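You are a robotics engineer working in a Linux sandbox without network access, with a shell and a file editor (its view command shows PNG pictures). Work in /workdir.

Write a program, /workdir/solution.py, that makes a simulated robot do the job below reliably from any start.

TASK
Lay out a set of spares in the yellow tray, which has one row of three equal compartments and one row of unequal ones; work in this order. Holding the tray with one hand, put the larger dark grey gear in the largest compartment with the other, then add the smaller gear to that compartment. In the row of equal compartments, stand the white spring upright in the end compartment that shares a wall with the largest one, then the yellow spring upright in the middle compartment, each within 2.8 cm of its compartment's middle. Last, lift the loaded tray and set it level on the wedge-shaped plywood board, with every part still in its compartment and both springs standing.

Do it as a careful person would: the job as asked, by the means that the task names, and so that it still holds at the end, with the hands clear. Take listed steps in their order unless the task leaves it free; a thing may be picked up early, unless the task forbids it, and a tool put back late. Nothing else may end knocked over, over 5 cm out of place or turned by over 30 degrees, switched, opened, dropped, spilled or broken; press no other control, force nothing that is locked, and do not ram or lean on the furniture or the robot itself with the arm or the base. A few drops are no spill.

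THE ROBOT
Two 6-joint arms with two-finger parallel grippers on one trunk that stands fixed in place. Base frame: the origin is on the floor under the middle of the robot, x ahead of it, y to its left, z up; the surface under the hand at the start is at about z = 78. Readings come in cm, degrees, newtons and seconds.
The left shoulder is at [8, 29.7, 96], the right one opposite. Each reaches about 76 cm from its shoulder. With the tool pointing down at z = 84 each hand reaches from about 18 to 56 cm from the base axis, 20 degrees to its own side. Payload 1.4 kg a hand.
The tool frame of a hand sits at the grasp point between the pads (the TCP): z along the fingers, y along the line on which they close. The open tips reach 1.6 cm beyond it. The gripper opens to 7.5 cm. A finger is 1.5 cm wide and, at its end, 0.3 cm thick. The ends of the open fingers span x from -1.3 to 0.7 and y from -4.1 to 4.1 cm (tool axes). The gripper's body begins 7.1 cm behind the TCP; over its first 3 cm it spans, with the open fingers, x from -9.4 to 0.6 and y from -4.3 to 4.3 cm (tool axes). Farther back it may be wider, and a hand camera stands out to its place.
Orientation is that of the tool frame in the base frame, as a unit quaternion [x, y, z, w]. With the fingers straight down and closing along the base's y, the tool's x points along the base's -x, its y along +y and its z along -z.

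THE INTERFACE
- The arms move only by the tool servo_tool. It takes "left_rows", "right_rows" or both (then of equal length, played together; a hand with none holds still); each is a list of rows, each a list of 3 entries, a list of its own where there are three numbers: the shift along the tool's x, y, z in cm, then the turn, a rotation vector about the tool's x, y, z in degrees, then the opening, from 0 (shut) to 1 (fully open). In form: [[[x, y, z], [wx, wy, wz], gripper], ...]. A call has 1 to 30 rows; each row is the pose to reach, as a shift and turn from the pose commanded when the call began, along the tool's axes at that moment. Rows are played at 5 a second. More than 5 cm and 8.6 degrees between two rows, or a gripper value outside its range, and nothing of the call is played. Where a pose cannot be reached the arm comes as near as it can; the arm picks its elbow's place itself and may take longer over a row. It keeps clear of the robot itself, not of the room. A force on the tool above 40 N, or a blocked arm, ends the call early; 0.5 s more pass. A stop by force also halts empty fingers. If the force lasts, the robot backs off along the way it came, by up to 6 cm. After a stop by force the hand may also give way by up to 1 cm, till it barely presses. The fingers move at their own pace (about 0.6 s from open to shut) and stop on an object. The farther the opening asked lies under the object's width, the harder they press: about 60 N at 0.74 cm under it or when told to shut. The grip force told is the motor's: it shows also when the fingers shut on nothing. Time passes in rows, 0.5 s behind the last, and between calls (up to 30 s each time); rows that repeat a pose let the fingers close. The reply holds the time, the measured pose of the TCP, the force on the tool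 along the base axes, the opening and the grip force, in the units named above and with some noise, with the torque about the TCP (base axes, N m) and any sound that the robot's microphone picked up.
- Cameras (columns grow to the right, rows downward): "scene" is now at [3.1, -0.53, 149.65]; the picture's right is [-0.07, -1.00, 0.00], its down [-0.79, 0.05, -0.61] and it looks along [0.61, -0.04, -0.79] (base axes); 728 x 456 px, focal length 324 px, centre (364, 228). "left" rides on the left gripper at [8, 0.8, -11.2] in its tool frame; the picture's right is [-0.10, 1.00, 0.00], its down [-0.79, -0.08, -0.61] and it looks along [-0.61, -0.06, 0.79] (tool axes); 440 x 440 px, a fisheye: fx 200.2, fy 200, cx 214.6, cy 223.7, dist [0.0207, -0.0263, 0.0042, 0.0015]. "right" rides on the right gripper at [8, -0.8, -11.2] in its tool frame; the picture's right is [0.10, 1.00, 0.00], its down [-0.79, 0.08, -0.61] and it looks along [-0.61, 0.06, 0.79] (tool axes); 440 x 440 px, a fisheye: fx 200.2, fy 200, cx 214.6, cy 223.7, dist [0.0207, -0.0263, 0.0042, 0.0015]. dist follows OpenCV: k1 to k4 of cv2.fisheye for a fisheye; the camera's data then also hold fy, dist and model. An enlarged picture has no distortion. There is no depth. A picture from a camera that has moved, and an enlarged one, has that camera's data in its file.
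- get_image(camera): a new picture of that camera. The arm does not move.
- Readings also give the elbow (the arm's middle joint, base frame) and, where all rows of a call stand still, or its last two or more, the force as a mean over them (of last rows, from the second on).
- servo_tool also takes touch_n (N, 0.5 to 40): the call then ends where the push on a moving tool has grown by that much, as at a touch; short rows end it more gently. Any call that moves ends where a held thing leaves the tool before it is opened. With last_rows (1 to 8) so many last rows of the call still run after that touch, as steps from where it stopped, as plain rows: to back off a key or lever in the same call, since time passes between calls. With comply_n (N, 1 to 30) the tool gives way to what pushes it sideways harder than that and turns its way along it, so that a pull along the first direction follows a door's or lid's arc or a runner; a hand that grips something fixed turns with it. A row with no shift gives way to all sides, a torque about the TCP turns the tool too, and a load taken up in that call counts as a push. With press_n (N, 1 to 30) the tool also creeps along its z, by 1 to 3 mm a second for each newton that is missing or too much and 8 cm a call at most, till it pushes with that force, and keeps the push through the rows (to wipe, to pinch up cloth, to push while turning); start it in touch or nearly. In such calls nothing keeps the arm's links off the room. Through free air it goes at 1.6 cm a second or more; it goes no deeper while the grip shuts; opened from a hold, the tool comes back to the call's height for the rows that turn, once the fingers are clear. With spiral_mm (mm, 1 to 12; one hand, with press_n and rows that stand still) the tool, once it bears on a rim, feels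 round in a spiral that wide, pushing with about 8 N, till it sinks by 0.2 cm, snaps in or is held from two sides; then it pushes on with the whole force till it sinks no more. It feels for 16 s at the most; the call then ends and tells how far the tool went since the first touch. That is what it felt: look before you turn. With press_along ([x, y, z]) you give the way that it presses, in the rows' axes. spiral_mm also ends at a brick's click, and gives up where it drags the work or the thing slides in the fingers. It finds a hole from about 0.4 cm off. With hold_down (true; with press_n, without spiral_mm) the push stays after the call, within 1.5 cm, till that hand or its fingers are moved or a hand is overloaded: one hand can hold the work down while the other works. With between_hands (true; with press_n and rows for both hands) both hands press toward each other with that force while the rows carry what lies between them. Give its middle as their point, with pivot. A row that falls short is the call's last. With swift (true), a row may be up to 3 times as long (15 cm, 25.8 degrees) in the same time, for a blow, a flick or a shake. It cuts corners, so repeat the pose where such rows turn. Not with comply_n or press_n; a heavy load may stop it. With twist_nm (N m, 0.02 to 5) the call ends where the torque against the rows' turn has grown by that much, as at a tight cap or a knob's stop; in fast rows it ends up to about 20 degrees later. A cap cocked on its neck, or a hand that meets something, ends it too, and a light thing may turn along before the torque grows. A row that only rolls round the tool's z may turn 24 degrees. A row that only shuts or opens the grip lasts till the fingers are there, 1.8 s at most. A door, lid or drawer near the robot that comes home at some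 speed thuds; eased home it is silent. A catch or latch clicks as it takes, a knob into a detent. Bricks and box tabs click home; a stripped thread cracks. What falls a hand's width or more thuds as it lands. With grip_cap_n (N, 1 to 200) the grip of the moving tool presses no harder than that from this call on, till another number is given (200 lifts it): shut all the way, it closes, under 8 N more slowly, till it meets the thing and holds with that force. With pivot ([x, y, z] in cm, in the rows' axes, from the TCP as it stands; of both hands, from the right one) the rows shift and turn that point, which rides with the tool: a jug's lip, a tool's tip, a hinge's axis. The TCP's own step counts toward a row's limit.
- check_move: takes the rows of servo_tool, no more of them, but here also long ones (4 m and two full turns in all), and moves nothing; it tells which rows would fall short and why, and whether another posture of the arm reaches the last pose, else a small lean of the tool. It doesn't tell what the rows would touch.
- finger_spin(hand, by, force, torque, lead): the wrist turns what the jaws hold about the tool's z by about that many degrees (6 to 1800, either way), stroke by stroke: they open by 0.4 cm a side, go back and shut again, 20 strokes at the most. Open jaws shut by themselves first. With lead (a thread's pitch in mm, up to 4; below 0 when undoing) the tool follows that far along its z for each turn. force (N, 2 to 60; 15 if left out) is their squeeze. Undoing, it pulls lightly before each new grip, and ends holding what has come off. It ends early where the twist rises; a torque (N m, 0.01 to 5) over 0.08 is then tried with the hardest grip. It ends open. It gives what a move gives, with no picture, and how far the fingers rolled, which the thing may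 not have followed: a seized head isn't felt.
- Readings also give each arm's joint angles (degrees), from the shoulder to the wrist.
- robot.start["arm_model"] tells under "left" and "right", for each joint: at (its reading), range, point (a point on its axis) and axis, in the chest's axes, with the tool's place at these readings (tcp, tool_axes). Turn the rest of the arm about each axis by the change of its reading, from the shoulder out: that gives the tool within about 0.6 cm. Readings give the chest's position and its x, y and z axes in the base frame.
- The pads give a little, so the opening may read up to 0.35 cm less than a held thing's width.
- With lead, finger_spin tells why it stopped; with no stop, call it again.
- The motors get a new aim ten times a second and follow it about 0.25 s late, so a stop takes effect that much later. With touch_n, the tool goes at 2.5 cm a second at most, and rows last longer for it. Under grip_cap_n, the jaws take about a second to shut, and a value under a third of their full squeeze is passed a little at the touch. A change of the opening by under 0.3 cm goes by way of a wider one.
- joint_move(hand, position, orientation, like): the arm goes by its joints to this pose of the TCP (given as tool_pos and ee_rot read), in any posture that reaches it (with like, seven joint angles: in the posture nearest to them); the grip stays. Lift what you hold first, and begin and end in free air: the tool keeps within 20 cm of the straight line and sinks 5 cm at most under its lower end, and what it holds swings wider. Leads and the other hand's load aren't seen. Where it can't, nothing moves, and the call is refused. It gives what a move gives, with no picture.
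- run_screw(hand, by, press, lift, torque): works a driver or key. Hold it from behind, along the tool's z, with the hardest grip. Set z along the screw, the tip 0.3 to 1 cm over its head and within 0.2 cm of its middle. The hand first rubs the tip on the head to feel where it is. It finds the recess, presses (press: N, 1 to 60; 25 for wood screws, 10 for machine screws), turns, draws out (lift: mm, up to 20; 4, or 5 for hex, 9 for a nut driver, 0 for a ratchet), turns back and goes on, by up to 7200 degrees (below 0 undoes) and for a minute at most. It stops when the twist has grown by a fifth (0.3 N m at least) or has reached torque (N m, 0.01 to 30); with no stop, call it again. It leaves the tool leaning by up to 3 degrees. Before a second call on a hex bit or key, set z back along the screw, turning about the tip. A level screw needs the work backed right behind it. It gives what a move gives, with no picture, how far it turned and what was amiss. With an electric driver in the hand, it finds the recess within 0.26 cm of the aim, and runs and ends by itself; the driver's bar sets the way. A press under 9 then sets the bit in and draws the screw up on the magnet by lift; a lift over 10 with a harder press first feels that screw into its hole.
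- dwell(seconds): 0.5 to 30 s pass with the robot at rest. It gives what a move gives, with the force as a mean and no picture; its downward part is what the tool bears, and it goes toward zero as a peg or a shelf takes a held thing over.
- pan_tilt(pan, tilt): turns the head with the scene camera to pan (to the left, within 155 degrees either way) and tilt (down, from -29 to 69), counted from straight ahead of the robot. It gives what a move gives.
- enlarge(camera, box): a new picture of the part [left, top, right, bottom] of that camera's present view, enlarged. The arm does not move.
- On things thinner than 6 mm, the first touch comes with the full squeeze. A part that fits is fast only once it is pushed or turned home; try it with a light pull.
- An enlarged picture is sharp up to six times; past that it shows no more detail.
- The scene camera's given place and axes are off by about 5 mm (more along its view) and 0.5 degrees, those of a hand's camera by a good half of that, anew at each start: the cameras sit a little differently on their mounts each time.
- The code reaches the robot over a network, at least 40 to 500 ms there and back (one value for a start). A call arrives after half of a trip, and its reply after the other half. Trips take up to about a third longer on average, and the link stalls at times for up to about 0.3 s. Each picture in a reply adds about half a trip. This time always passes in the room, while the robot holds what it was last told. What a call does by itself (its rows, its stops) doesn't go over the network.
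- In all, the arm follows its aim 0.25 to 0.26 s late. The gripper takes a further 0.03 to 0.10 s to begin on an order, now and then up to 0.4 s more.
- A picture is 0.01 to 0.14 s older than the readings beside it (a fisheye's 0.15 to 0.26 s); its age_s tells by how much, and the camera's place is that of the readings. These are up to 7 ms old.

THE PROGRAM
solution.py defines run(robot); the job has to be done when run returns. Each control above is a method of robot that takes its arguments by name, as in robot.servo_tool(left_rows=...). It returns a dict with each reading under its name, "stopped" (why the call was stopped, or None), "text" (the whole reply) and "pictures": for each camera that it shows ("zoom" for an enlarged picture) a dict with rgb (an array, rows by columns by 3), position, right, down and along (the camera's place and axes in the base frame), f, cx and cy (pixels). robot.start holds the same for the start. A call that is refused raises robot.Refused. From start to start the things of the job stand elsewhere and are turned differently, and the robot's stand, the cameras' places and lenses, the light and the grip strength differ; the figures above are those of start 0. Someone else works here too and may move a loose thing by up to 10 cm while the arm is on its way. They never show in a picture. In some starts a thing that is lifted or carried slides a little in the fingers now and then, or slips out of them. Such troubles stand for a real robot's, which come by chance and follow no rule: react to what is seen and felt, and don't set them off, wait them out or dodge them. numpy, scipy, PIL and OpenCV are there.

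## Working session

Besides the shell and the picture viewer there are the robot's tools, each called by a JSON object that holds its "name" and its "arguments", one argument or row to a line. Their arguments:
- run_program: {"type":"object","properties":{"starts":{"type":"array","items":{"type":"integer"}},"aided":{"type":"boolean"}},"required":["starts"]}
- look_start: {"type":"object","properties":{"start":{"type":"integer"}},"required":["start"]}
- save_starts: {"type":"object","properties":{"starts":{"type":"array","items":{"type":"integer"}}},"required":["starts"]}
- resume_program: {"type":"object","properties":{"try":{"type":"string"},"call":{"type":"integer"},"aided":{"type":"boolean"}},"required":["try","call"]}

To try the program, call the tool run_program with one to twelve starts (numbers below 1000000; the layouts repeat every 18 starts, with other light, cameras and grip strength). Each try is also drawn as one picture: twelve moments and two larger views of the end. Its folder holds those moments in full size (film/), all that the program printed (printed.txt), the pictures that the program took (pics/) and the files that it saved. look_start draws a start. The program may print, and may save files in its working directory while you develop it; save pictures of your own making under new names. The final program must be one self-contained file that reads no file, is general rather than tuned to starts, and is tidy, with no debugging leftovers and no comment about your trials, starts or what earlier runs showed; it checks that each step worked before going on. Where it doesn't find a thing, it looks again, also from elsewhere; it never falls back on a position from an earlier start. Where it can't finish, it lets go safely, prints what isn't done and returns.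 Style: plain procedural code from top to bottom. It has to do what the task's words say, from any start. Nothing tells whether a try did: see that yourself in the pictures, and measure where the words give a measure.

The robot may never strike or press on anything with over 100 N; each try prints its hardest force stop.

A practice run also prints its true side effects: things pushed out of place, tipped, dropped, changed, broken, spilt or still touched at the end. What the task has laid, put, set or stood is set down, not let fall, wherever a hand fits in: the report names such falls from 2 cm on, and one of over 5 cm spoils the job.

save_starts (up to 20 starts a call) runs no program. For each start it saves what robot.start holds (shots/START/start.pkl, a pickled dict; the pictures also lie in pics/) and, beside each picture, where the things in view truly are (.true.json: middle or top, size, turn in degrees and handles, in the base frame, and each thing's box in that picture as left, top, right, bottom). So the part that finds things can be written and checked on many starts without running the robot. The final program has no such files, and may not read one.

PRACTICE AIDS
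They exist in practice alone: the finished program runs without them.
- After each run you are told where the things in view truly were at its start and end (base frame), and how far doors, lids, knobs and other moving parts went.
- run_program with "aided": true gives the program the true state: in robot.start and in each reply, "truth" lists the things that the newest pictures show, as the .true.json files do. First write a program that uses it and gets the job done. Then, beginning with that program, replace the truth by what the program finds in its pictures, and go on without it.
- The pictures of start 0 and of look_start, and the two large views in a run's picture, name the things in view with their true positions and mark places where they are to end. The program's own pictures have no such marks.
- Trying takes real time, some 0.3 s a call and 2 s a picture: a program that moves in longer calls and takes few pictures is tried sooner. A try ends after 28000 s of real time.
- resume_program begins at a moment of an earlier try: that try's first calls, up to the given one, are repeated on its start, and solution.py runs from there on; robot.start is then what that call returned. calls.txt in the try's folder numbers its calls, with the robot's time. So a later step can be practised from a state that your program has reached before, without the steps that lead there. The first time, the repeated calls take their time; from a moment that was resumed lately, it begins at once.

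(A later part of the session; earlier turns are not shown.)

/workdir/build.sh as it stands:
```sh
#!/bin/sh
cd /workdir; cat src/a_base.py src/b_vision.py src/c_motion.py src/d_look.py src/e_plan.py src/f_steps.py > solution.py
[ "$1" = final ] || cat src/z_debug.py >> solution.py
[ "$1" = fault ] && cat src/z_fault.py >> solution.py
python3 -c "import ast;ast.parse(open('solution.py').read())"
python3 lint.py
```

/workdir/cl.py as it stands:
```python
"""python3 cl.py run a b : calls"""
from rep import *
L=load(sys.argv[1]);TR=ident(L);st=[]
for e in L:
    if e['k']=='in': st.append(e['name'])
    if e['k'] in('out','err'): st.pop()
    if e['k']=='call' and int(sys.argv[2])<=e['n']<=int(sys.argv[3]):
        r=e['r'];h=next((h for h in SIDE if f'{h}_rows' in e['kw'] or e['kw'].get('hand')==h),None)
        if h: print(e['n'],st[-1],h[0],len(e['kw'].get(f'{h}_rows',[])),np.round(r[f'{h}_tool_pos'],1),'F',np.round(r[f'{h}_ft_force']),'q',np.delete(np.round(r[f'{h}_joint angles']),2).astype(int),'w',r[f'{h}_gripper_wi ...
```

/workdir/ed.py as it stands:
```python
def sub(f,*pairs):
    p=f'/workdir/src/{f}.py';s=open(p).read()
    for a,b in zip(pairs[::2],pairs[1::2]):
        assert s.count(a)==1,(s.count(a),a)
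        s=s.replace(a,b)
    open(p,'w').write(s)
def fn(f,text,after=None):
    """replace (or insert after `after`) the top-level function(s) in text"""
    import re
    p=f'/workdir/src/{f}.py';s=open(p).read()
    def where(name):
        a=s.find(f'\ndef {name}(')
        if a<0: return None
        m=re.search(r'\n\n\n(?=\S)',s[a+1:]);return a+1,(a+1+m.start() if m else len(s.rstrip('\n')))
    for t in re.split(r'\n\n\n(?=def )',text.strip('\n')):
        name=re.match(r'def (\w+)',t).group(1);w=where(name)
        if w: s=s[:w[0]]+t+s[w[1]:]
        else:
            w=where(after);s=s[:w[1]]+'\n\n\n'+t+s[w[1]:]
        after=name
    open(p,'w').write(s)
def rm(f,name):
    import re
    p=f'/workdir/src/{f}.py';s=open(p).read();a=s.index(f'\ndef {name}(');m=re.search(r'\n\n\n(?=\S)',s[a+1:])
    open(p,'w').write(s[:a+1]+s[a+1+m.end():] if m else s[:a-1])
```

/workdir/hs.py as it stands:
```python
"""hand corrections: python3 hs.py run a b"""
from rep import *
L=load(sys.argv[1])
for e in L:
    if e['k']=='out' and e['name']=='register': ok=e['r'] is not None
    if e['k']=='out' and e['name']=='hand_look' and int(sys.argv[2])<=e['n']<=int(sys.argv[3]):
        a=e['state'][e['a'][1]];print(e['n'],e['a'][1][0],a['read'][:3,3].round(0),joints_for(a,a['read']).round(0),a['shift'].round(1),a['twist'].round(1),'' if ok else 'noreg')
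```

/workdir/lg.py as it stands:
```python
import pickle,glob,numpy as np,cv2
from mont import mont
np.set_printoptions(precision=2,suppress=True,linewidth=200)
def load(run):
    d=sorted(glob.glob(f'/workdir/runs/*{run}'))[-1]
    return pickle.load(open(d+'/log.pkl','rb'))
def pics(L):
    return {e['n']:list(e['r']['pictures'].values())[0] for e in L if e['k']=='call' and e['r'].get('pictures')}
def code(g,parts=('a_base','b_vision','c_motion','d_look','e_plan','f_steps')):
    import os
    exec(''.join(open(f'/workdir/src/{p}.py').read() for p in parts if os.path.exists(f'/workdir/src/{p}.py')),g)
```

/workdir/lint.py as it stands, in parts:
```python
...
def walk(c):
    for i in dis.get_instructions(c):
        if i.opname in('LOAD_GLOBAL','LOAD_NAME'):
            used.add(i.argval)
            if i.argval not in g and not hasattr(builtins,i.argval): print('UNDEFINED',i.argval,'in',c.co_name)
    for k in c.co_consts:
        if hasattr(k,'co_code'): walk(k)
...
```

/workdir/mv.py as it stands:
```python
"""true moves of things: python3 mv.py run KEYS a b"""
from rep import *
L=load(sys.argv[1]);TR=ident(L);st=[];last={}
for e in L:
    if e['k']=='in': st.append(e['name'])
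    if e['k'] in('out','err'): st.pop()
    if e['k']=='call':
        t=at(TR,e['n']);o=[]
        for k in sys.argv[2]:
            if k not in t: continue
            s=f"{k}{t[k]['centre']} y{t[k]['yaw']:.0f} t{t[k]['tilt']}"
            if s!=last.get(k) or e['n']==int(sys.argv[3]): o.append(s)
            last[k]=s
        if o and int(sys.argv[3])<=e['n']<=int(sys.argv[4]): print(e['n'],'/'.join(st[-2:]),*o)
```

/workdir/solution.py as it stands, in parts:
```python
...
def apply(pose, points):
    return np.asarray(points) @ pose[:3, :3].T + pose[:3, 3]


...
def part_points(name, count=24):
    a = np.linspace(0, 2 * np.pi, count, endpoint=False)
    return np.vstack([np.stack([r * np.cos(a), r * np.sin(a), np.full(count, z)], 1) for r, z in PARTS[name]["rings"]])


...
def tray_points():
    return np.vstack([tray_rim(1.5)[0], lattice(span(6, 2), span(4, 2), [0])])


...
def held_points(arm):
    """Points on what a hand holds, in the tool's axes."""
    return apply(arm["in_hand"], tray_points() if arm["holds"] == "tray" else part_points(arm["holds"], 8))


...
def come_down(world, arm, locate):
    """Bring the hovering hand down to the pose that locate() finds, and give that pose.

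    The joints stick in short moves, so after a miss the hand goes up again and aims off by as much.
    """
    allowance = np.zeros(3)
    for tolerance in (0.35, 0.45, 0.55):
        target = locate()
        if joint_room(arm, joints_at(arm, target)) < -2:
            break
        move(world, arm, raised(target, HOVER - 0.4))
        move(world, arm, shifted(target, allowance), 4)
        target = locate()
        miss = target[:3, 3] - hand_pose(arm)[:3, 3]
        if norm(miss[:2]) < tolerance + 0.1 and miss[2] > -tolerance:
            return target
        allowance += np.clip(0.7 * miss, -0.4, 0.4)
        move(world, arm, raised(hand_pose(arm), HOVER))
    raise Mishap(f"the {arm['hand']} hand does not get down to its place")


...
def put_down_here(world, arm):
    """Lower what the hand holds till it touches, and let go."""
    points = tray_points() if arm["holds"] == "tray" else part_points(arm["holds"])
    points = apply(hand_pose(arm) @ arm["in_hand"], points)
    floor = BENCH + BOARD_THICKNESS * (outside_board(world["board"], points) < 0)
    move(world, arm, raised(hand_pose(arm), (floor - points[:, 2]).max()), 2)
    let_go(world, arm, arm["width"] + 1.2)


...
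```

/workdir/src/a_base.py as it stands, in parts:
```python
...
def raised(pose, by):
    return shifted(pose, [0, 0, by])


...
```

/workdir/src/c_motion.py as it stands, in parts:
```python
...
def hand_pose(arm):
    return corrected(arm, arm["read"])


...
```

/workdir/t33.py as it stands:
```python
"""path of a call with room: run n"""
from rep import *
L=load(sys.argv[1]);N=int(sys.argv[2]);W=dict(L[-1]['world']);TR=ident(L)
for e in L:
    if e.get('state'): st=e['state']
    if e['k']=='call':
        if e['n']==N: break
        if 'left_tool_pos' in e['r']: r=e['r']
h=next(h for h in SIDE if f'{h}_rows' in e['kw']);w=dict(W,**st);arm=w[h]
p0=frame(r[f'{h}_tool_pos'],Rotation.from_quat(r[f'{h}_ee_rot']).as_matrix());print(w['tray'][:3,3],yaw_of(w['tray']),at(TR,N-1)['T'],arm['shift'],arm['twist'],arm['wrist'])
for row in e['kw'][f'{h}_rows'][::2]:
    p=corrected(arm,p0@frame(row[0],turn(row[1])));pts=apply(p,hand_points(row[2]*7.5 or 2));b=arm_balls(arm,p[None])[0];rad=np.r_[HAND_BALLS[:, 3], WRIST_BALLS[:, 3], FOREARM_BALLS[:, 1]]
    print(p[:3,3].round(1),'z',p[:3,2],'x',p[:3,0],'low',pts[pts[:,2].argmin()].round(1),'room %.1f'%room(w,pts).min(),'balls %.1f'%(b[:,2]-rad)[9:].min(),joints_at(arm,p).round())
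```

{"name": "run_program", "arguments": {
  "starts": [25,26,27,28,30,31],
  "aided": true
}}

```text
start 25: the program ran to its end; ended at 999 s after 462 calls; force stops 0; side effects: spring tipped; picture: runs/022_start25/film.png
truly, at the start (base frame, cm): pinion gear middle [46.6, -2.3, 78.7], turned -65.0 degrees; parts tray middle [57.5, 0.9, 79.5], turned -80.0 degrees; parts tray large compartment top [55.0, -3.5, 78.2], turned -80.0 degrees; pinion gear middle [52.6, 23.3, 78.7], turned -171.0 degrees; shock spring middle [52.5, 34.5, 80.2], turned 178.0 degrees; parts tray top [57.5, 0.9, 78.4], turned -80.0 degrees; shock spring middle [49.7, 18.1, 80.2], turned -29.0 degrees; plywood offcut middle [42.7, -29.9, 78.4], turned -137.0 degrees; insulating tape middle [46.0, 42.3, 78.9], turned -90.0 degrees
truly, at the end (base frame, cm): pinion gear middle [47.9, 9.8, 79.1], turned -89.0 degrees; parts tray middle [50.1, 6.2, 79.5], turned 143.0 degrees; parts tray large compartment top [48.9, 11.1, 78.2], turned 143.0 degrees; pinion gear middle [50.8, 9.5, 79.4], turned -137.0 degrees; shock spring middle [44.0, 6.6, 80.6], turned -45.0 degrees; parts tray top [50.1, 6.2, 78.4], turned 143.0 degrees; shock spring middle [47.6, 18.6, 79.0], turned -157.0 degrees; plywood offcut middle [42.7, -29.9, 78.4], turned -137.0 degrees; insulating tape middle [46.0, 42.3, 78.9], turned -90.0 degrees; marker pen middle [42.0, -88.0, 78.9], turned -70.0 degrees
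truly, parts that move: front left steering knuckle turns from -18 (shut) to 18 (open) degrees: 0 at the start, 0 to 0 on the way, 0 at the end; motor fan rotor turns from 0 (shut) to 360 (open) degrees: 0 at the start, 0 to 0 on the way, 0 at the end; front left wheel hub turns from 0 (shut) to 360 (open) degrees: -0 at the start, -0 to -0 on the way, -0 at the end; rear left body pad turns from -12 (shut) to 12 (open) degrees: -0 at the start, -0 to -0 on the way, -0 at the end; rear left wheel hub turns from 0 (shut) to 360 (open) degrees: 0 at the start, 0 to 0 on the way, 0 at the end; front left body pad turns from -12 (shut) to 12 (open) degrees: -0 at the start, -0 to -0 on the way, -0 at the end
Looking again, as the smaller gear was dropped on purpose at 0.8.
Looking again, as the white spring was dropped on purpose at 0.9.
Looking again, as the white spring is not where it should be.
Looking again, as the white spring is not where it should be.
Looking again, as neither hand could take the white spring.
Looking again, as neither hand could take the white spring.
Looking again, as the right hand does not get down to its place.
Looking again, as neither hand could take the white spring.
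Looking again, as neither hand could take the white spring.
Looking again, as the yellow spring was dropped on purpose at 0.3.
Not done: the yellow spring is not in its place; the tray is not on the board

start 26: the program ran to its end; ended at 648 s after 344 calls; force stops 0; side effects: none; picture: runs/022_start26/film.png
truly, at the start (base frame, cm): pinion gear middle [37.4, -0.7, 78.7], turned 151.0 degrees; parts tray middle [51.2, 10.2, 79.5], turned -153.0 degrees; parts tray large compartment top [46.3, 11.2, 78.2], turned -153.0 degrees; pinion gear middle [44.8, 27.1, 78.7], turned 115.0 degrees; shock spring middle [45.4, 31.5, 80.2], turned 16.0 degrees; parts tray top [51.2, 10.2, 78.4], turned -153.0 degrees; shock spring middle [39.4, 41.8, 80.2], turned -63.0 degrees; plywood offcut middle [43.3, -20.2, 78.4], turned -135.0 degrees; insulating tape middle [46.0, 47.2, 78.9], turned -90.0 degrees
truly, at the end (base frame, cm): pinion gear middle [41.5, -14.1, 79.9], turned 106.0 degrees; parts tray middle [43.1, -20.7, 80.3], turned 130.0 degrees; parts tray large compartment top [43.0, -15.6, 79.0], turned 130.0 degrees; pinion gear middle [44.6, -17.5, 79.9], turned 81.0 degrees; shock spring middle [37.1, -18.7, 81.4], turned -29.0 degrees; parts tray top [43.1, -20.7, 79.2], turned 130.0 degrees; shock spring middle [40.6, -22.9, 81.4], turned -154.0 degrees; plywood offcut middle [43.3, -20.2, 78.4], turned -135.0 degrees; insulating tape middle [46.0, 47.2, 78.9], turned -90.0 degrees; marker pen middle [42.0, -88.0, 78.9], turned -70.0 degrees
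truly, parts that move: front left steering knuckle turns from -18 (shut) to 18 (open) degrees: 0 at the start, 0 to 0 on the way, 0 at the end; motor fan rotor turns from 0 (shut) to 360 (open) degrees: 0 at the start, 0 to 0 on the way, 0 at the end; rear left wheel hub turns from 0 (shut) to 360 (open) degrees: 0 at the start, 0 to 0 on the way, 0 at the end; front left body pad turns from -12 (shut) to 12 (open) degrees: -0 at the start, -0 to -0 on the way, -0 at the end; front left wheel hub turns from 0 (shut) to 360 (open) degrees: -0 at the start, -0 to -0 on the way, -0 at the end; rear left body pad turns from -12 (shut) to 12 (open) degrees: -0 at the start, -0 to -0 on the way, -0 at the end; left battery strap turns from 0 (shut) to 100 (open) degrees: -0 at the start, -0 to -0 on the way, -0 at the end
Looking again, as the larger gear was dropped on purpose at 0.9.
Looking again, as the smaller gear is not where it should be.
Looking again, as the white spring was dropped on purpose at 0.6.
Looking again, as the yellow spring was dropped on purpose at 0.2.
Done: the loaded tray stands on the board.

start 27: the program ran to its end; ended at 663 s after 382 calls; force stops 0; side effects: none; picture: runs/022_start27/film.png
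truly, at the start (base frame, cm): pinion gear middle [63.2, -12.6, 78.7], turned 128.0 degrees; parts tray middle [57.3, 7.1, 79.5], turned 154.0 degrees; parts tray large compartment top [55.2, 11.7, 78.2], turned 154.0 degrees; pinion gear middle [57.8, 22.7, 78.7], turned 109.0 degrees; shock spring middle [53.8, 32.3, 80.2], turned 122.0 degrees; parts tray top [57.3, 7.1, 78.4], turned 154.0 degrees; shock spring middle [43.7, 10.6, 80.2], turned -140.0 degrees; plywood offcut middle [55.5, -27.7, 78.4], turned 119.0 degrees; insulating tape middle [56.0, 39.4, 78.9], turned -90.0 degrees
truly, at the end (base frame, cm): pinion gear middle [60.8, -27.1, 80.2], turned -119.0 degrees; parts tray middle [55.0, -27.0, 80.3], turned 51.0 degrees; parts tray large compartment top [60.0, -26.0, 79.0], turned 51.0 degrees; pinion gear middle [61.2, -24.4, 79.9], turned 0.0 degrees; shock spring middle [55.6, -21.0, 81.4], turned -76.0 degrees; parts tray top [55.0, -27.0, 79.2], turned 51.0 degrees; shock spring middle [52.4, -25.0, 81.4], turned -57.0 degrees; plywood offcut middle [55.5, -27.7, 78.4], turned 119.0 degrees
truly, parts that move: rear left body pad turns from -12 (shut) to 12 (open) degrees: -0 at the start, -0 to -0 on the way, -0 at the end; front left wheel hub turns from 0 (shut) to 360 (open) degrees: -0 at the start, -0 to -0 on the way, -0 at the end; front left steering knuckle turns from -18 (shut) to 18 (open) degrees: 0 at the start, 0 to 0 on the way, 0 at the end; motor fan rotor turns from 0 (shut) to 360 (open) degrees: 0 at the start, 0 to 0 on the way, 0 at the end; rear left wheel hub turns from 0 (shut) to 360 (open) degrees: 0 at the start, 0 to 0 on the way, 0 at the end; left battery strap turns from 0 (shut) to 100 (open) degrees: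 -0 at the start, -0 to -0 on the way, -0 at the end; front left body pad turns from -12 (shut) to 12 (open) degrees: -0 at the start, -0 to -0 on the way, -0 at the end
Looking again, as the larger gear was dropped on purpose at 0.8.
Looking again, as the white spring was dropped on purpose at 1.0.
Looking again, as the white spring is not where it should be.
Looking again, as the yellow spring was dropped on purpose at 0.3.
Done: the loaded tray stands on the board.

start 28: the program ran to its end; ended at 707 s after 395 calls; force stops 0; side effects: spring tipped; picture: runs/022_start28/film.png
truly, at the start (base frame, cm): pinion gear middle [34.6, 0.8, 78.7], turned -52.0 degrees; parts tray middle [49.5, 8.8, 79.5], turned 70.0 degrees; parts tray large compartment top [53.9, 11.3, 78.2], turned 70.0 degrees; pinion gear middle [56.0, 52.2, 78.7], turned -161.0 degrees; shock spring middle [44.3, 33.4, 80.2], turned 63.0 degrees; parts tray top [49.5, 8.8, 78.4], turned 70.0 degrees; shock spring middle [38.2, 33.5, 80.2], turned -30.0 degrees; plywood offcut middle [50.4, -12.9, 78.4], turned -70.0 degrees; insulating tape middle [46.0, 57.8, 78.9], turned -90.0 degrees
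truly, at the end (base frame, cm): pinion gear middle [56.0, -11.5, 79.9], turned -69.0 degrees; parts tray middle [50.1, -13.5, 80.3], turned 60.0 degrees; parts tray large compartment top [54.8, -11.8, 79.0], turned 60.0 degrees; pinion gear middle [53.8, -10.4, 79.9], turned 134.0 degrees; shock spring middle [49.9, -7.4, 81.4], turned -78.0 degrees; parts tray top [50.1, -13.5, 79.2], turned 60.0 degrees; shock spring middle [47.2, -12.0, 81.4], turned -111.0 degrees; plywood offcut middle [50.4, -12.9, 78.4], turned -70.0 degrees; insulating tape middle [46.0, 57.8, 78.9], turned -90.0 degrees; marker pen middle [42.0, -83.0, 78.9], turned -70.0 degrees
truly, parts that move: motor fan rotor turns from 0 (shut) to 360 (open) degrees: 0 at the start, 0 to 0 on the way, 0 at the end; front left steering knuckle turns from -18 (shut) to 18 (open) degrees: 0 at the start, 0 to 0 on the way, 0 at the end; rear left body pad turns from -12 (shut) to 12 (open) degrees: -0 at the start, -0 to -0 on the way, -0 at the end; front left wheel hub turns from 0 (shut) to 360 (open) degrees: -0 at the start, -0 to -0 on the way, -0 at the end; rear left wheel hub turns from 0 (shut) to 360 (open) degrees: 0 at the start, 0 to 0 on the way, 0 at the end; left battery strap turns from 0 (shut) to 100 (open) degrees: -0 at the start, -0 to -0 on the way, -0 at the end; front left body pad turns from -12 (shut) to 12 (open) degrees: -0 at the start, -0 to -0 on the way, -0 at the end
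Looking again, as the tray is not where it should be.
Looking again, as the larger gear was dropped on purpose at 0.9.
Looking again, as the white spring was dropped on purpose at 0.4.
Looking again, as the yellow spring was dropped on purpose at 0.1.
Looking again, as the left hand does not get down to its place.
Done: the loaded tray stands on the board.

start 30: the program ran to its end; ended at 639 s after 351 calls; force stops 0; side effects: pinion gear was let fall 2 cm into its place; picture: runs/022_start30/film.png
truly, at the start (base frame, cm): pinion gear middle [44.5, -16.6, 78.7], turned -11.0 degrees; parts tray middle [59.4, -3.2, 79.5], turned 23.0 degrees; parts tray large compartment top [64.2, -4.7, 78.2], turned 23.0 degrees; pinion gear middle [50.7, 14.8, 78.7], turned -104.0 degrees; shock spring middle [50.8, 19.2, 80.2], turned -149.0 degrees; parts tray top [59.4, -3.2, 78.4], turned 23.0 degrees; shock spring middle [40.9, 24.2, 80.2], turned -63.0 degrees; plywood offcut middle [46.3, -35.8, 78.4], turned -178.0 degrees; insulating tape middle [51.0, 32.2, 78.9], turned -90.0 degrees
truly, at the end (base frame, cm): pinion gear middle [47.2, -29.5, 79.9], turned -111.0 degrees; parts tray middle [45.9, -35.8, 80.3], turned 110.0 degrees; parts tray large compartment top [47.6, -31.1, 79.0], turned 110.0 degrees; pinion gear middle [47.7, -33.6, 79.9], turned 131.0 degrees; shock spring middle [41.1, -32.0, 81.4], turned 134.0 degrees; parts tray top [45.9, -35.8, 79.2], turned 110.0 degrees; shock spring middle [42.6, -36.7, 81.4], turned 2.0 degrees; plywood offcut middle [46.3, -35.8, 78.4], turned -178.0 degrees
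truly, parts that move: rear left body pad turns from -12 (shut) to 12 (open) degrees: -0 at the start, -0 to -0 on the way, -0 at the end; rear left wheel hub turns from 0 (shut) to 360 (open) degrees: 0 at the start, 0 to 0 on the way, 0 at the end; motor fan rotor turns from 0 (shut) to 360 (open) degrees: 0 at the start, 0 to 0 on the way, 0 at the end; front left steering knuckle turns from -18 (shut) to 18 (open) degrees: 0 at the start, 0 to 0 on the way, 0 at the end; left battery strap turns from 0 (shut) to 100 (open) degrees: -0 at the start, -0 to -0 on the way, -0 at the end; front left wheel hub turns from 0 (shut) to 360 (open) degrees: -0 at the start, -0 to -0 on the way, -0 at the end
Looking again, as the larger gear was dropped on purpose at 0.8.
Looking again, as the white spring was dropped on purpose at 0.2.
Looking again, as the yellow spring was dropped on purpose at 0.1.
Done: the loaded tray stands on the board.

start 31: the program ran to its end; ended at 1013 s after 469 calls; force stops 1, the hardest at 40 N; side effects: spring tipped; spring tipped; shock spring was let fall 3 cm into its place; picture: runs/022_start31/film.png
truly, at the start (base frame, cm): pinion gear middle [60.4, -15.5, 78.7], turned 126.0 degrees; parts tray middle [60.0, 4.8, 79.5], turned 179.0 degrees; parts tray large compartment top [56.1, 8.0, 78.2], turned 179.0 degrees; pinion gear middle [44.4, 14.9, 78.7], turned -58.0 degrees; shock spring middle [54.2, 15.1, 80.2], turned -55.0 degrees; parts tray top [60.0, 4.8, 78.4], turned 179.0 degrees; shock spring middle [48.9, 16.2, 80.2], turned 133.0 degrees; plywood offcut middle [55.0, -31.9, 78.4], turned 3.0 degrees; insulating tape middle [52.1, 38.0, 78.9], turned -90.0 degrees
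truly, at the end (base frame, cm): pinion gear middle [53.4, 6.3, 79.1], turned 125.0 degrees; parts tray middle [53.6, -0.3, 79.5], turned 121.0 degrees; parts tray large compartment top [54.3, 4.7, 78.2], turned 121.0 degrees; pinion gear middle [51.3, 5.8, 79.6], turned -72.0 degrees; shock spring middle [48.4, 3.7, 80.6], turned -47.0 degrees; parts tray top [53.6, -0.3, 78.4], turned 121.0 degrees; shock spring middle [49.3, 1.5, 79.4], turned 121.0 degrees; plywood offcut middle [55.0, -31.9, 78.4], turned 3.0 degrees
truly, parts that move: front left steering knuckle turns from -18 (shut) to 18 (open) degrees: 0 at the start, 0 to 0 on the way, 0 at the end; rear left body pad turns from -12 (shut) to 12 (open) degrees: -0 at the start, -0 to -0 on the way, -0 at the end; motor fan rotor turns from 0 (shut) to 360 (open) degrees: 0 at the start, 0 to 0 on the way, 0 at the end; front left wheel hub turns from 0 (shut) to 360 (open) degrees: -0 at the start, -0 to -0 on the way, -0 at the end; left battery strap turns from 0 (shut) to 100 (open) degrees: -0 at the start, -0 to -0 on the way, -0 at the end; front left body pad turns from -12 (shut) to 12 (open) degrees: -0 at the start, -0 to -0 on the way, -0 at the end; rear left wheel hub turns from 0 (shut) to 360 (open) degrees: 0 at the start, 0 to 0 on the way, 0 at the end
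Looking again, as the smaller gear was dropped on purpose at 0.8.
Looking again, as the left hand was stopped: stopped in row 1 (left hand): the force on the tool passed its limit at 40 N (the readings are from after the stop); the commanded pose is now the measured one.
Looking again, as the yellow spring was dropped on purpose at 0.9.
Looking again, as the yellow spring is not where it should be.
Looking again, as the left hand does not get down to its place.
Looking again, as neither hand could take the yellow spring.
Looking again, as neither hand could take the yellow spring.
Looking again, as neither hand could take the yellow spring.
Looking again, as neither hand could take the yellow spring.
Looking again, as neither hand could take the yellow spring.
Not done: the yellow spring is not in its place; the tray is not on the board
```

```bash
cd /workdir && python3 rep.py 022 | sed "s/')//g; s/ was dropped on purpose at/ DROP/g" | cut -c1-1500
```

```text
25 | Tl@20 99 94 101 92 w0.10 95 90 96 94 87 96 71 91 Lr@52 89 76 w2.55 > 96 Hr@76 101 noreg noreg 102 101 noreg noreg 96 w0.23 62 Ll@94 71 79 w2.55 > 78 97 Sl@115 94 93 w1.77 > w0.00 !127:the smaller gear DROP 0.8 | Hr@143 95 93 w0.23 70 Sl@152 46 42 w1.77 > 92 72 Wl@175 94 89 w2.15 > w0.00 !191:the white spring DROP 0.9 | Wl@199 24 0 24 !210:the white spring is not where it should be | Wl@218 69 58 70 !229:d('the white spring does not lie as it seemed to Wl@229 55 54 !236:d('the white spring does not lie as it seemed to Wr@236 0 !243:the white spring is not where it should be | Wl@251 65 !255:d('the white spring does not lie as it seemed to Wl@255 60 !258:d('the white spring does not lie as it seemed to Wl@258 61 !261:d('the white spring does not lie as it seemed to Wl@261 71 !264:d('the white spring does not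 lie as it seemed to | Wl@272 67 !276:d('the white spring does not lie as it seemed to Wl@276 65 !279:d('the white spring does not lie as it seemed to Wl@279 65 !282:d('the white spring does not lie as it seemed to Wl@282 65 !285:d('the white spring does not lie as it seemed to Wl@285 68 !288:d('the white spring does not lie as it seemed to Wl@288 68 !291:d('the white spring does not lie as it seemed to | Wl@299 75 !303:d('the white spring does not lie as it seemed to Wr@303 50 34 40 25 48 21 !328:the right hand does not get down to its place | Wl@336 67 !340:d('the white spring does not lie as it seemed to Wl@340 52 !343:d('the white spring does not lie as it seemed to
   => L(3.9,-1.6) S(1.4,-3.1,t90) a(5.1,3.4) b(9.5,-8.4,t90) T(-30.0,-21.4,z1.5,t0)
26 | Tl@22 81 67 w0.10 74 74 74 74 73 73 74 81 Hr@49 100 90 w0.21 76 Ll@61 98 noreg 87 w2.55 > w0.00 !76:the larger gear DROP 0.9 | Hr@90 99 92 w0.21 75 Ll@98 49 0 w2.59 > 72 87 Sl@118 0 !121:the smaller gear is not where it should be | Hr@135 99 91 w0.21 75 Sl@143 97 93 w1.78 > 83 50 Wl@165 94 94 w2.20 > w0.03 !180:the white spring DROP 0.6 | Wl@188 57 40 w2.27 > 75 Wl@206 88 91 w2.27 > 92 100 Yl@226 99 82 w2.27 > w0.00 !240:the yellow spring DROP 0.2 | Yl@248 75 38 w2.24 > 78 Yl@267 82 71 w2.31 > 98 Yl@287 99 90 w2.31 > 84 70 Tr@306 90 81 w0.24 68 69 69 69 69 70 65 58 88 |
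   => L(6.1,-3.0,t180) S(1.5,-3.2) a(5.4,3.3) b(-0.1,3.3) T(0.5,0.2,z2.3,t0)
27 | Tl@20 85 67 w0.14 78 72 77 77 77 64 87 Lr@45 91 85 w2.58 > 97 Hr@69 94 92 w0.24 74 Ll@78 75 74 70 77 w2.58 > w0.00 !98:the larger gear DROP 0.8 | Hr@112 94 93 101 90 92 90 w0.22 74 Sl@130 79 77 79 79 w1.79 > 74 90 Wl@160 96 94 w2.01 > w2.01 !175:the white spring DROP 1.0 | Wl@183 73 0 !192:the white spring is not where it should be | Wl@201 80 0 w2.28 > 70 Wl@220 67 55 w2.28 > 94 Wl@241 95 96 w2.19 > 91 99 Yl@262 96 93 96 91 w2.14 > w0.00 !281:the yellow spring DROP 0.3 | Yl@289 81 81 w2.31 > 100 Yl@308 100 100 w2.30 > 97 75 Tr@325 104 noreg noreg 88 w0.10 noreg noreg 95 noreg noreg 84 noreg noreg 91 noreg noreg 92 noreg noreg 93 noreg 94 95 94 noreg noreg 91 104 |
   => L(3.6,-4.6,t137) S(5.9,-3.2) a(5.0,3.3) b(-0.1,3.3) T(0.9,0.1,z2.3,t0)
28 | Ll@22 94 94 94 91 w2.56 > 68 Hr@49 22 !57:the tray is not where it should be | Hr@65 97 78 w0.22 53 Ll@73 90 91 w2.53 > w0.00 !86:the larger gear DROP 0.9 | Tl@100 109 noreg noreg 100 w0.10 noreg noreg 100 noreg noreg 86 noreg noreg 94 noreg noreg 94 99 noreg noreg 85 106 Ll@135 47 0 w2.62 > 61 Hr@153 91 93 w0.22 75 Ll@163 62 45 w2.59 > 74 78 Sl@181 96 90 w1.79 > 88 70 Wl@202 98 98 w2.02 > w0.00 !217:the white spring DROP 0.4 | Wl@225 80 79 w2.30 > 88 Wl@250 96 95 w2.30 > 83 100 Yl@272 100 100 w2.24 > w0.00 !284:the yellow spring DROP 0.1 | Yl@292 82 noreg noreg 79 82 noreg noreg 74 w2.27 > !327:the left hand does not get down to its place > !327:the left hand has no free way | Yl@338 100 100 w2.02 > 85 70 Tr@359 96 97 w0.10 97 97 99 99 97 97 98 103 |
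   => L(4.7,-4.1,t180) S(4.5,-1.7) a(5.2,3.2,t180) b(-0.2,3.3) T(0.5,-0.5,z2.3,t0)
30 | Tr@22 99 90 101 88 97 78 w0.24 68 69 69 69 69 66 66 94 Ll@56 98 97 w2.59 > 96 Hr@81 95 92 87 94 98 88 w0.24 76 Ll@101 86 92 85 92 w2.59 > w0.00 !122:the larger gear DROP 0.8 | Hr@136 99 94 w0.24 73 Sl@144 97 95 w1.78 > 90 37 Wl@172 94 95 w2.24 > w0.00 !187:the white spring DROP 0.2 | Wl@195 92 87 w2.27 > 94 100 Yl@213 100 100 w2.03 > w0.00 !225:the yellow spring DROP 0.1 | Yl@233 73 59 w2.31 > 75 Yl@255 76 !258:d('the yellow spring does not lie as it seemed to Yl@258 75 75 w2.31 > 98 Yl@278 100 100 100 100 100 100 w2.27 > 85 76 Tr@312 94 90 w0.10 92 93 95 95 97 94 97 97 106 |
   => L(5.5,-3.4,t180) S(1.5,-2.4) a(5.2,3.2) b(0.3,3.4) T(0.4,-0.0,z2.3,t0)
31 | Tl@22 85 67 w0.14 73 72 72 72 73 72 72 83 Lr@52 85 75 w2.58 > 88 Hr@72 103 93 w0.22 70 Ll@79 89 62 w2.55 > 77 96 Sl@97 84 88 w1.79 > w0.00 !109:the smaller gear DROP 0.8 | 41 41 0 0 20 0 0 0 0 0 60 60 0 0 61 61 0 0 0 0 0 Wl@134 92 74 w2.30 > short@145 !146:the left hand was stopped: stopped in row 1 (left hand): the force on the tool passed its limit at 40  > !150:the white spring has slipped out | Wl@158 28 15 46 10 w2.27 > 92 Wl@186 94 76 w2.27 > 91 100 Yl@208 100 100 100 100 w2.30 > w0.00 !227:the yellow spring DROP 0.9 | Wl@236 67 !240:d('the white spring does not lie as it seemed to Wl@240 72 11 w2.18 > 94 Wl@259 93 84 w2.16 > 92 64 Yl@282 32 41 33 33 31 43 w2.07 > 0 !315:the yellow spring is not where it should be | Wl@323 65 50 w2.30 > 72 Wl@342 74 77 !350:d('the white spring does not lie as it seemed to Wl@350 67 !353:d('the white spring does not lie as it seemed to Wl@353 71 59 77 59 w2.30 > noreg noreg !385:the left hand does not get down to its place > 90 | Wl@403 94 92 95 94 95 91 w2.27 > 86 57 !445:neither hand could take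 the yellow spring | !453:neither hand could take the yellow spring | !457:neither hand could take the yellow spring | !461:neither hand could take the yellow spring | !465:neither hand could take the yellow spring |
   => L(5.8,-3.2) S(6.4,-1.2,t36) a(6.1,2.4,t180) b(3.8,2.8,t90) T(0.3,31.6,z1.5,t0)
```

```bash
cd /workdir && python3 cl.py 022_start31 134 152; python3 mv.py 022_start31 Tab 134 152;  python3 t33.py 022_start31 145 | cut -c1-200; python3 cl.py 022_start28 306 332;  python3 hs.py 022_start28 306 332; python3 mv.py 022_start28 Tb 306 332
```

```text
135 travel l 19 [54.1 14.6 85.6] F [ 0. -0.  1.] q [18 49 62 50 89 -2] w 3.89 
138 move l 4 [54.3 14.4 85.7] F [1. 0. 0.] q [18 50 61 50 90 -2] w 3.89 
139 move l 8 [54.  14.3 82. ] F [ 1. -0.  0.] q [18 51 67 43 90 -2] w 3.89 
142 set_fingers l 3 [53.9 14.3 81.9] F [-2.  1.  1.] q [18 51 68 42 90 -2] w 2.3 
143 move l 7 [54.2 14.4 86.5] F [ 5. -2. -1.] q [18 50 59 52 90 -2] w 2.3 
144 hover l 15 [55.1 13.3 84.6] F [-18.   7.  -6.] q [19 72 21 77 91 -3] w 2.3 
145 set_fingers l 3 [55.1 13.4 83.7] F [-20.   7.  -3.] q [19 71 25 74 91 -3] w 3.08 
146 set_fingers l 3 [54.3 13.6 82.1] F [-10.   4.   0.] q [19 72 26 74 90 -3] w 1.01 stopped in row 1 (left hand): 
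147 travel l 15 [55.7 17.4 85.9] F [ 7. -2.  0.] q [14 50 60 50 90 -1] w 0.0 
149 move l 4 [55.9 17.9 86.3] F [ 0. -2.  0.] q [14 50 59 51 90 -1] w 0.0 
150 move l 9 [55.7 18.  81.9] F [-2. -0.  2.] q [14 53 64 44 90 -1] w 0.0 
151 set_fingers l 3 [55.5 18.  81.6] F [-6.  1. -1.] q [14 53 64 45 90 -1] w 1.01 
152 move l 9 [55.6 18.  85.6] F [-0.  0. -2.] q [14 52 58 52 90 -1] w 1.01 
134 search_by_hand/hand_close_up T[53.5, 0.4, 79.5] y121 t0 a[54.2, 15.1, 80.2] y-55 t0 b[48.9, 16.2, 80.2] y133 t0
142 pick_up/set_fingers a[54.2, 15.0, 80.3] y-56 t0
143 pick_up/move a[54.4, 14.8, 84.8] y-56 t0
144 set_down/hover a[54.2, 14.4, 82.7] y-57 t8
145 hover/set_fingers a[51.5, 14.6, 79.0] y-114 t90 b[48.1, 16.4, 80.2] y135 t0
146 hover/set_fingers a[51.5, 14.5, 79.0] y-114 t90
147 hover/travel a[51.6, 14.6, 79.0] y-114 t90
[54.28  0.13 78.  ] 120.31762969280993 {'name': 'parts tray', 'centre': [53.5, 0.4, 79.5], 'size': [16.0, 12.8, 3.1], 'yaw': 121.0, 'tilt': 0, 'foot_top_z': [78.0, 81.1]} [ 0.71  0.6  -0.53] [-0.51  3
[55.8 13.9 84. ] z [ 0.11 -0.03 -0.99] x [-0.92  0.37 -0.11] low [54.7 12.3 82.4] room 1.9 balls 96.9 [19. 72. 21. 77. 91. -3.]
[55.8 13.9 84. ] z [ 0.11 -0.03 -0.99] x [-0.92  0.37 -0.11] low [54.7 12.3 82.4] room 1.9 balls 96.9 [19. 72. 21. 77. 91. -3.]
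306 move l 4 [34.9 29.6 82.1] F [-1. -0.  3.] q [ 10  -2 155 -10 113  25] w 3.9 
307 move l 7 [34.8 29.2 79.2] F [1. 0. 3.] q [ 11   6 158 -21 113  26] w 3.9 
312 set_fingers l 3 [34.6 29.2 79.1] F [ 0. -0.  0.] q [ 11   7 158 -21 113  26] w 2.27 
313 move l 8 [35.  29.1 83.4] F [ 0.  2. -3.] q [ 11  -5 154  -7 113  26] w 2.27 
314 travel l 30 [38.6 31.2 84.6] F [-3. -3.  0.] q [-21  40  96  65  63  56] w 2.27 
315 travel l 7 [38.8 31.3 84.5] F [ 1. -1.  1.] q [-26  44  97  66  52  56] w 2.27 
319 move l 4 [39.4 31.2 85.3] F [ 0.  0. -2.] q [-26  44  95  67  51  55] w 2.27 
320 move l 8 [39.1 31.  82.6] F [-2. -0.  5.] q [-26  47  98  62  49  56] w 2.27 
321 move l 7 [39.1 31.  85.6] F [ 0. -0. -2.] q [-26  43  97  66  50  56] w 2.27 
322 move l 4 [39.2 31.2 85.3] F [-3. -2.  0.] q [-26  44  95  67  51  55] w 2.27 
323 move l 8 [39.  30.9 82.5] F [-0.  0.  5.] q [-26  48  98  62  49  56] w 2.27 
324 move l 7 [39.3 31.1 85.1] F [-0.  0. -2.] q [-26  44  96  66  50  56] w 2.27 
325 move l 4 [39.  31.2 85.1] F [-1.  0. -2.] q [-26  44  96  66  52  56] w 2.27 
326 move l 9 [39.4 31.1 82.6] F [-3. -1.  6.] q [-26  48  96  63  49  55] w 2.27 
327 move l 7 [39.4 31.1 84.8] F [ 1.  1. -2.] q [-26  44  96  66  50  56] w 2.27 
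328 move l 10 [38.9 31.  82.6] F [-2. -1.  4.] q [-26  47  98  62  50  56] w 2.27 
329 set_fingers l 3 [38.8 31.  82.1] F [-1.  0.  2.] q [-26  48  98  62  51  56] w 3.46 
330 move l 9 [39.  31.1 85.8] F [ 0. -1. -2.] q [-26  42  96  67  52  56] w 3.46 
331 set_fingers l 3 [39.  31.1 85.8] F [-0.  0. -1.] q [-26  42  96  67  52  56] w 3.46 
332 move l 9 [39.  31.  89.8] F [ 0. -0. -2.] q [-26  38  94  75  52  57] w 3.46 
310 l [35. 29. 79.] [ 11.   7. 158. -21. 113.  26.] [-0.1 -0.7  0.6] [-0.  -2.6  0.7] noreg
318 l [39. 31. 85.] [-26.  44.  97.  66.  52.  56.] [-0.3 -0.6 -0.6] [ 1.1 -2.8  0.2] 
306 come_down/move T[46.4, 4.5, 79.5] y79 t0 b[36.2, 29.9, 79.0] y-65 t90
312 pick_up/set_fingers b[36.2, 29.9, 79.0] y-67 t90
313 pick_up/move b[36.6, 29.8, 83.3] y-67 t91
314 hover/travel b[38.3, 31.0, 82.2] y-9 t13
315 hover/travel b[38.4, 30.7, 82.1] y-1 t2
319 come_down/move b[39.0, 30.7, 82.9] y-1 t1
320 come_down/move b[38.8, 30.3, 80.3] y1 t1
321 come_down/move b[38.7, 30.5, 83.2] y0 t0
322 come_down/move b[38.8, 30.7, 82.9] y-1 t1
323 come_down/move b[38.7, 30.2, 80.3] y1 t1
324 come_down/move b[38.9, 30.6, 82.7] y0 t1
325 come_down/move b[38.6, 30.7, 82.7] y-1 t2
326 come_down/move b[38.9, 30.4, 80.3] y0 t0
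327 come_down/move b[39.0, 30.6, 82.5] y0 t1
328 put_down_here/move b[38.5, 30.4, 80.3] y0 t1
329 let_go/set_fingers b[38.5, 30.4, 80.2] y0 t0
```

```bash
cd /workdir && cat > t38.py <<'EOF'
"""misses of come_down"""
from rep import *
for r in sys.argv[1:]:
    L=load(os.path.basename(r));st=[];o=[];cur=None
    for i,e in enumerate(L):
        if e['k']=='in':
            st.append(e['name'])
            if e['name']=='come_down': cur=[];k=0;kind=st[-2][0];h=e['a'][1]
            if e['name']=='move' and st[-2]=='come_down':
                k+=1
                if k%3==1: tgt=raised(e['a'][2],-3.3)
                if k%3==0: cur.append(hand_pose(e['state'][h])[:3,3]-tgt[:3,3])
        if e['k'] in('out','err'):
            st.pop()
            if e['name']=='come_down':
                if e['k']=='out': cur.append(hand_pose(e['state'][h])[:3,3]-e['r'][:3,3])
                o.append(kind+h[0]+'/'.join('%.0f,%.0f,%.0f'%tuple(10*c+0.) for c in cur).replace('-0','0'))
    print(r[5:],*o)
EOF
python3 t38.py runs/016* runs/022_start2[67] runs/022_start30 runs/017_start2[67]
```

```text
016_start15 gr0,2,3 pr0,0,2 pl0,-2,2 gr gr0,4,0 pl1,-1,1 pl-4,2,-1/0,0,-1 pl0,-2,4/0,0,5/-2,3,-5 pl0,0,1 gr-5,-2,-2/-3,-1,0
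016_start17 gl0,-1,4/1,1,0 gr1,-1,0 pl1,-4,0 pl-1,1,-1 pl2,0,-5 pl1,2,0 gr1,2,6/0,0,0
016_start19 gr1,0,3 pr pr-1,0,-1 gr0,1,1 pl0,-1,1 pl-1,1,-1 pl0,0,1 pl0,0,0 gr-1,1,2
016_start21 gr1,1,4/2,0,3 pr1,0,-1 gr1,-1,-1 pl1,-1,1 gr1,3,2 gr2,-1,0 pl0,-1,-1 pl-3,3,-1 pl0,-2,-1 pl-2,0,-3 gr1,0,2
016_start22 gl1,-1,2 pl-2,2,-1 gr3,1,2 pl-3,-1,-1 pl-4,0,0 pl2,-2,5/1,1,5/1,1,1 pl1,-1,-3 gr0,0,3
016_start23 gl-1,-2,0 pr-2,-1,-1 gr-3,1,-2 pl-2,-2,2 pl-4,-1,-1 pl0,-2,2 pl1,0,2 gr0,-1,-3
022_start26 gl1,-1,2 gr0,2,3 pl0,-2,-2 gr1,1,1 pl0,-1,1 sl-1,0,2 pl gr-3,0,-1 pl-4,1,-1 sl2,1,2 pl-2,0,0 pl-1,-1,0 sl-4,-1,-2 pl-4,1,-1 sl2,-1,6/-1,0,-1 pl-1,-1,-2 pl1,1,3 sl0,-1,2 pl1,1,0 sl0,0,2 pl-1,0,-1 sl0,-1,2 gr0,1,0
022_start27 gl-2,0,-1 pr2,2,-1 sr-1,1,1 gr-2,0,2 pl2,-1,1/1,-1,1 gr-4,-1,-1/3,0,5/0,0,4 pl4,-1,5/2,-1,1 sl-2,3,2 pl1,-1,0 pl pl0,-1,3 sl-1,0,1 pl3,1,0 sl2,1,8/-3,1,3 pl4,-2,1 sl1,0,4/0,0,1 pl4,-1,2/-3,2,0 pl-3,-1,0 sl-2,0,1 pl1,1,2 sl-1,0,-1 gr-3,-1,-6
022_start30 gr1,1,5/1,1,6/0,0,-1 pl-1,1,-1 sl0,0,1 gr-4,2,-2/4,1,5/0,-1,2 pl-5,1,-1/-2,0,1 gr-2,2,0 pl0,-1,1 sl1,-1,4/1,-2,3 pl-1,-1,-2 pl0,-1,1 sl0,0,0 pl0,0,-1 pl0,0,1 sl2,1,4/-1,0,0 pl pl1,0,2 sl-2,1,1 pl-5,0,-3/5,1,6/1,0,2 sl1,-1,5/-3,1,0 gr0,0,-1
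017_start26 gl-5,2,-1/6,-2,6/0,1,2 gr1,3,3 pl-3,0,-1 pr0,-1,0 gr1,0,0 pl2,-1,-1 sl1,1,3 pl-4,-1,-3 pl-3,-1,-1 sl-5,-1,1/1,0,1 pl0,0,2 sl1,1,4/-1,1,1 pl-1,1,-1 pl-1,0,0 sl0,0,1 pl-1,1,-1 sl5,-1,8/-2,1,0 gr0,-1,1
017_start27 gl-1,-1,0 pr2,-1,-1 sr-2,1,1 gr-3,1,1 pl1,-1,-1/1,-2,4 gr-4,-1,-1 pl-1,-2,2 sl0,-2,1 pl-4,-2,-2/3,1,7/3,2,3 pl10,-7,25/-1,4,3 pl9,-6,25/2,-1,7/4,-1,12 pl3,-1,0/8,-7,26/11,-11,26 pl4,-7,27/8,-6,20/9,-5,21 pl2,-5,23/0,-2,23/6,-5,23 pr1,1,0 sr7,9,48/5,1,45/2,-4,38 sr
```

```bash
cd /workdir && python3 mv.py 022_start25 a 191 440 | cut -c1-90 | tail -30; python3 show.py 022_start25:202,210,221,229,255,258,261,264 022_start31:240,286,350,353
```

```text
328 come_down/move a[45.2, 13.1, 81.1] y-152 t67
372 come_down/move a[46.9, 12.3, 81.0] y-158 t70
374 look_at_part/hand_close_up a[46.9, 12.3, 81.0] y-158 t71
375 let_go/set_fingers a[47.0, 12.3, 81.0] y-158 t71
376 let_go/move a[47.0, 12.3, 81.0] y-156 t70
389 come_down/move a[47.5, 12.5, 80.7] y-174 t77
392 pick_up/set_fingers a[47.8, 12.4, 80.7] y172 t78
393 pick_up/move a[48.4, 12.4, 84.4] y172 t78
394 hover/travel a[41.0, 20.6, 83.8] y-107 t78
396 come_down/move a[41.8, 20.6, 83.8] y-107 t78
397 come_down/move a[40.7, 20.8, 80.1] y-107 t77
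398 come_down/move a[40.8, 20.8, 83.6] y-108 t77
399 come_down/move a[41.7, 20.6, 83.7] y-107 t78
400 come_down/move a[41.2, 20.8, 80.1] y-107 t77
401 let_go/set_fingers a[41.5, 21.0, 79.0] y-103 t90
413 pick_up/move a[41.7, 20.9, 83.1] y-102 t90
414 hover/travel a[41.3, 21.0, 83.9] y-36 t22
415 hover/travel a[41.2, 20.3, 83.7] y-15 t1
417 come_down/move a[41.4, 20.6, 83.4] y-14 t0
418 come_down/move a[41.2, 20.7, 80.3] y-15 t0
419 let_go/set_fingers a[41.2, 20.7, 80.2] y-14 t0
430 pick_up/set_fingers a[41.2, 20.5, 80.3] y-19 t0
431 pick_up/move a[41.4, 20.5, 84.5] y-20 t0
432 hover/travel a[45.5, 5.8, 84.5] y-29 t1
434 come_down/move a[43.8, 6.6, 83.2] y-46 t0
435 come_down/move a[43.9, 6.6, 81.1] y-45 t1
436 come_down/move a[43.9, 6.5, 84.4] y-45 t0
437 come_down/move a[43.9, 6.6, 83.9] y-46 t1
438 come_down/move a[44.0, 6.6, 80.7] y-45 t1
439 let_go/set_fingers a[44.0, 6.6, 80.6] y-45 t0Traceback (most recent call last):
  File "/workdir/show.py", line 24, in <module>
    ims+=[view(L,int(n)) for n in ns.split(',')]
          ~~~~^^^^^^^^^^
  File "/workdir/show.py", line 13, in view
    p=posed(L,n);fits=[(e['a'][2],e['r']) for e in L if e['k']=='out' and e['name']=='see_part' and e['a'][1]==('pic',n)]
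  File "/workdir/show.py", line 7, in posed
    p=picture_from({'pictures':{'a':pics(L)[n]}},'a')
                                    ~~~~~~~^^^
KeyError: 286
```

View /workdir/v/a.png

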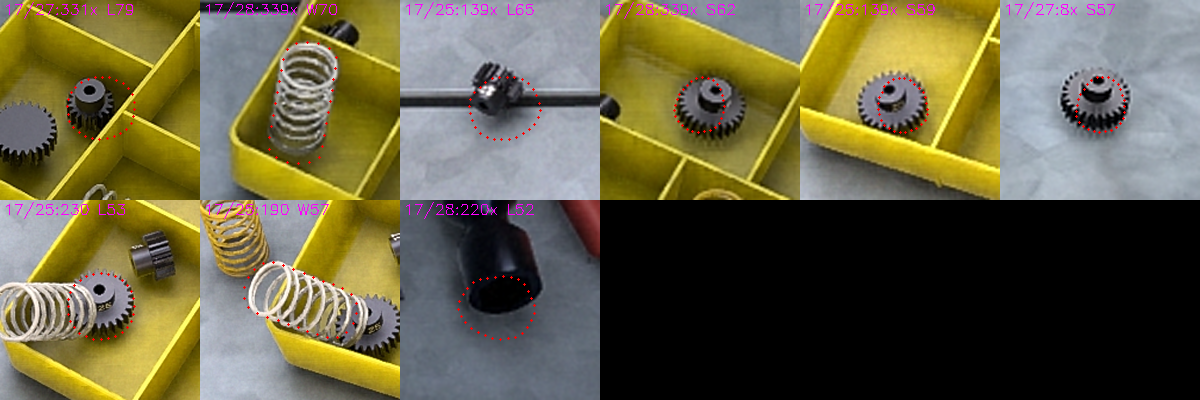

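```bash
cd /workdir && cp -r src src_bak_0400 && python3 - <<'EOF'
from ed import *
sub('f_steps','for tolerance in (0.35, 0.45, 0.55):','for tolerance, share in ((0.35, 0.25), (0.45, 0.7), (0.5, 0.7), (0.6, 0)):','np.clip(0.7 * miss','np.clip(share * miss',
 'and aims off by as much.','and aims off by a share of it.',
 '''    points = tray_points() if arm["holds"] == "tray" else part_points(arm["holds"])
    points = apply(hand_pose(arm) @ arm["in_hand"], points)
''','''    points = apply(hand_pose(arm), held_points(arm))
''')
EOF
./build.sh final; cat lint.py; awk 'length>120{print FILENAME": "FNR": "$0}' src/[a-f]_*.py; python3 - <<'EOF'
import ast
t=ast.parse(open('/workdir/solution.py').read());F={n.name:n for n in t.body if isinstance(n,ast.FunctionDef)}
for f in F.values():
    late={x.id for x in ast.walk(f) if isinstance(x,ast.Name) and x.id in F and F[x.id].lineno>f.lineno}
    if late: print(f.name,late)
print('no doc:',[n for n,f in F.items() if not ast.get_docstring(f) and f.end_lineno-f.lineno>3])
EOF
```

```text
import ast,builtins,dis,sys,re
s=''.join(open(f'src/{p}.py').read() for p in ('a_base','b_vision','c_motion','d_look','e_plan','f_steps'))
c=compile(s,'s','exec');g={};exec(c,g);used=set()
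def walk(c):
    for i in dis.get_instructions(c):
        if i.opname in('LOAD_GLOBAL','LOAD_NAME'):
            used.add(i.argval)
            if i.argval not in g and not hasattr(builtins,i.argval): print('UNDEFINED',i.argval,'in',c.co_name)
    for k in c.co_consts:
        if hasattr(k,'co_code'): walk(k)
walk(c)
un=[k for k in g if k not in used and k not in('run','__builtins__','__doc__')]
if un: print('unused',un)
import inspect
for n in ast.walk(ast.parse(s)):
    if isinstance(n,ast.Call) and isinstance(n.func,ast.Name) and inspect.isfunction(g.get(n.func.id)) and not any(isinstance(a,ast.Starred) for a in n.args):
        try: inspect.signature(g[n.func.id]).bind(*n.args,**{k.arg:0 for k in n.keywords if k.arg})
        except TypeError as e: print('CALL',n.func.id,n.lineno,e)
src/a_base.py: 198:     """How far bodies, given by points in the tray's frame, keep from its walls; below zero if they reach through one."""
src/b_vision.py: 151:         odd &= ~((MAP[..., 0] > edge + 31) & (norm(tint - np.median(tint[far], 0)) < 0.25) & (abs(light - np.median(light[far])) < 0.6))
src/b_vision.py: 319:     """Where the picture looks like a gear's steel or a spring's coils, and layers that fall off at the part's outline."""
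src/b_vision.py: 407:             scores = np.clip(1.3 * filled - 0.15, 0, 1) * outline_scores(picture, soft, pixels, normals, max(gap * scale, 1.2), 5)
src/c_motion.py: 173:     return np.concatenate([between(start, across[0], [0, 0.33, 0.66]), across, between(across[-1], end, [0.33, 0.66, 1])])
src/e_plan.py: 24:     points = [lattice(np.linspace(-10, 1, 6), span(4.8, 2.4), (-5.6, -9)), lattice((7, 10.2), (-1.6, 1.6), (-10.4, -13.6))]
src/e_plan.py: 71:             gap = np.minimum(gap, np.maximum(np.hypot(x, y) - PARTS[name]["radius"], abs(z) - PARTS[name]["height"] / 2))
src/e_plan.py: 247:         poses += [wall @ tool_pose([0, 0, 0], way, tilt) @ frame([0, 0, -1.6]) for way in (0, 180) for tilt in (8, 20, 31, 41)]
src/e_plan.py: 274:         hold, b = cheapest(holds[i], hold_costs + pose_costs(there, right, holds[i], PINCH_OPENING, ignore, 0.3, 1.2), 30)
src/e_plan.py: 320:     starts = np.array([pose_costs(world, arm, now @ grips, PINCH_OPENING, ["tray"], 0.25, 1.2) for arm in arms]) + levers
src/f_steps.py: 103:         if abs(seen[:3, 2] @ part[:3, 2]) < 0.87 or room(world, apply(target, hand_points(arm["opening"])), [name]).min() < -0.3:
src/f_steps.py: 262:         if (standing or worth > 6) and transfer(world, [world["left"], world["right"]], name, *cell_goals(world, name), worth):
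find_tray {'best_picture'}
best_picture {'room'}
joints_for {'swing'}
swing {'drawn_in'}
head_look {'without_hands'}
see_part {'room', 'foot_first'}
find_parts {'missing_parts'}
survey {'load_of', 'put_tray'}
see_tray {'put_tray'}
handy_goals {'bench_spots'}
travel {'park'}
make_handy {'bring_tray'}
no doc: ['between', 'picture_from', 'project', 'mosaic', 'cropped', 'joints_for', 'pose_for', 'take_readings', 'without_hands', 'in_place', 'way_to', 'pick_up', 'grip_tray', 'run']
```

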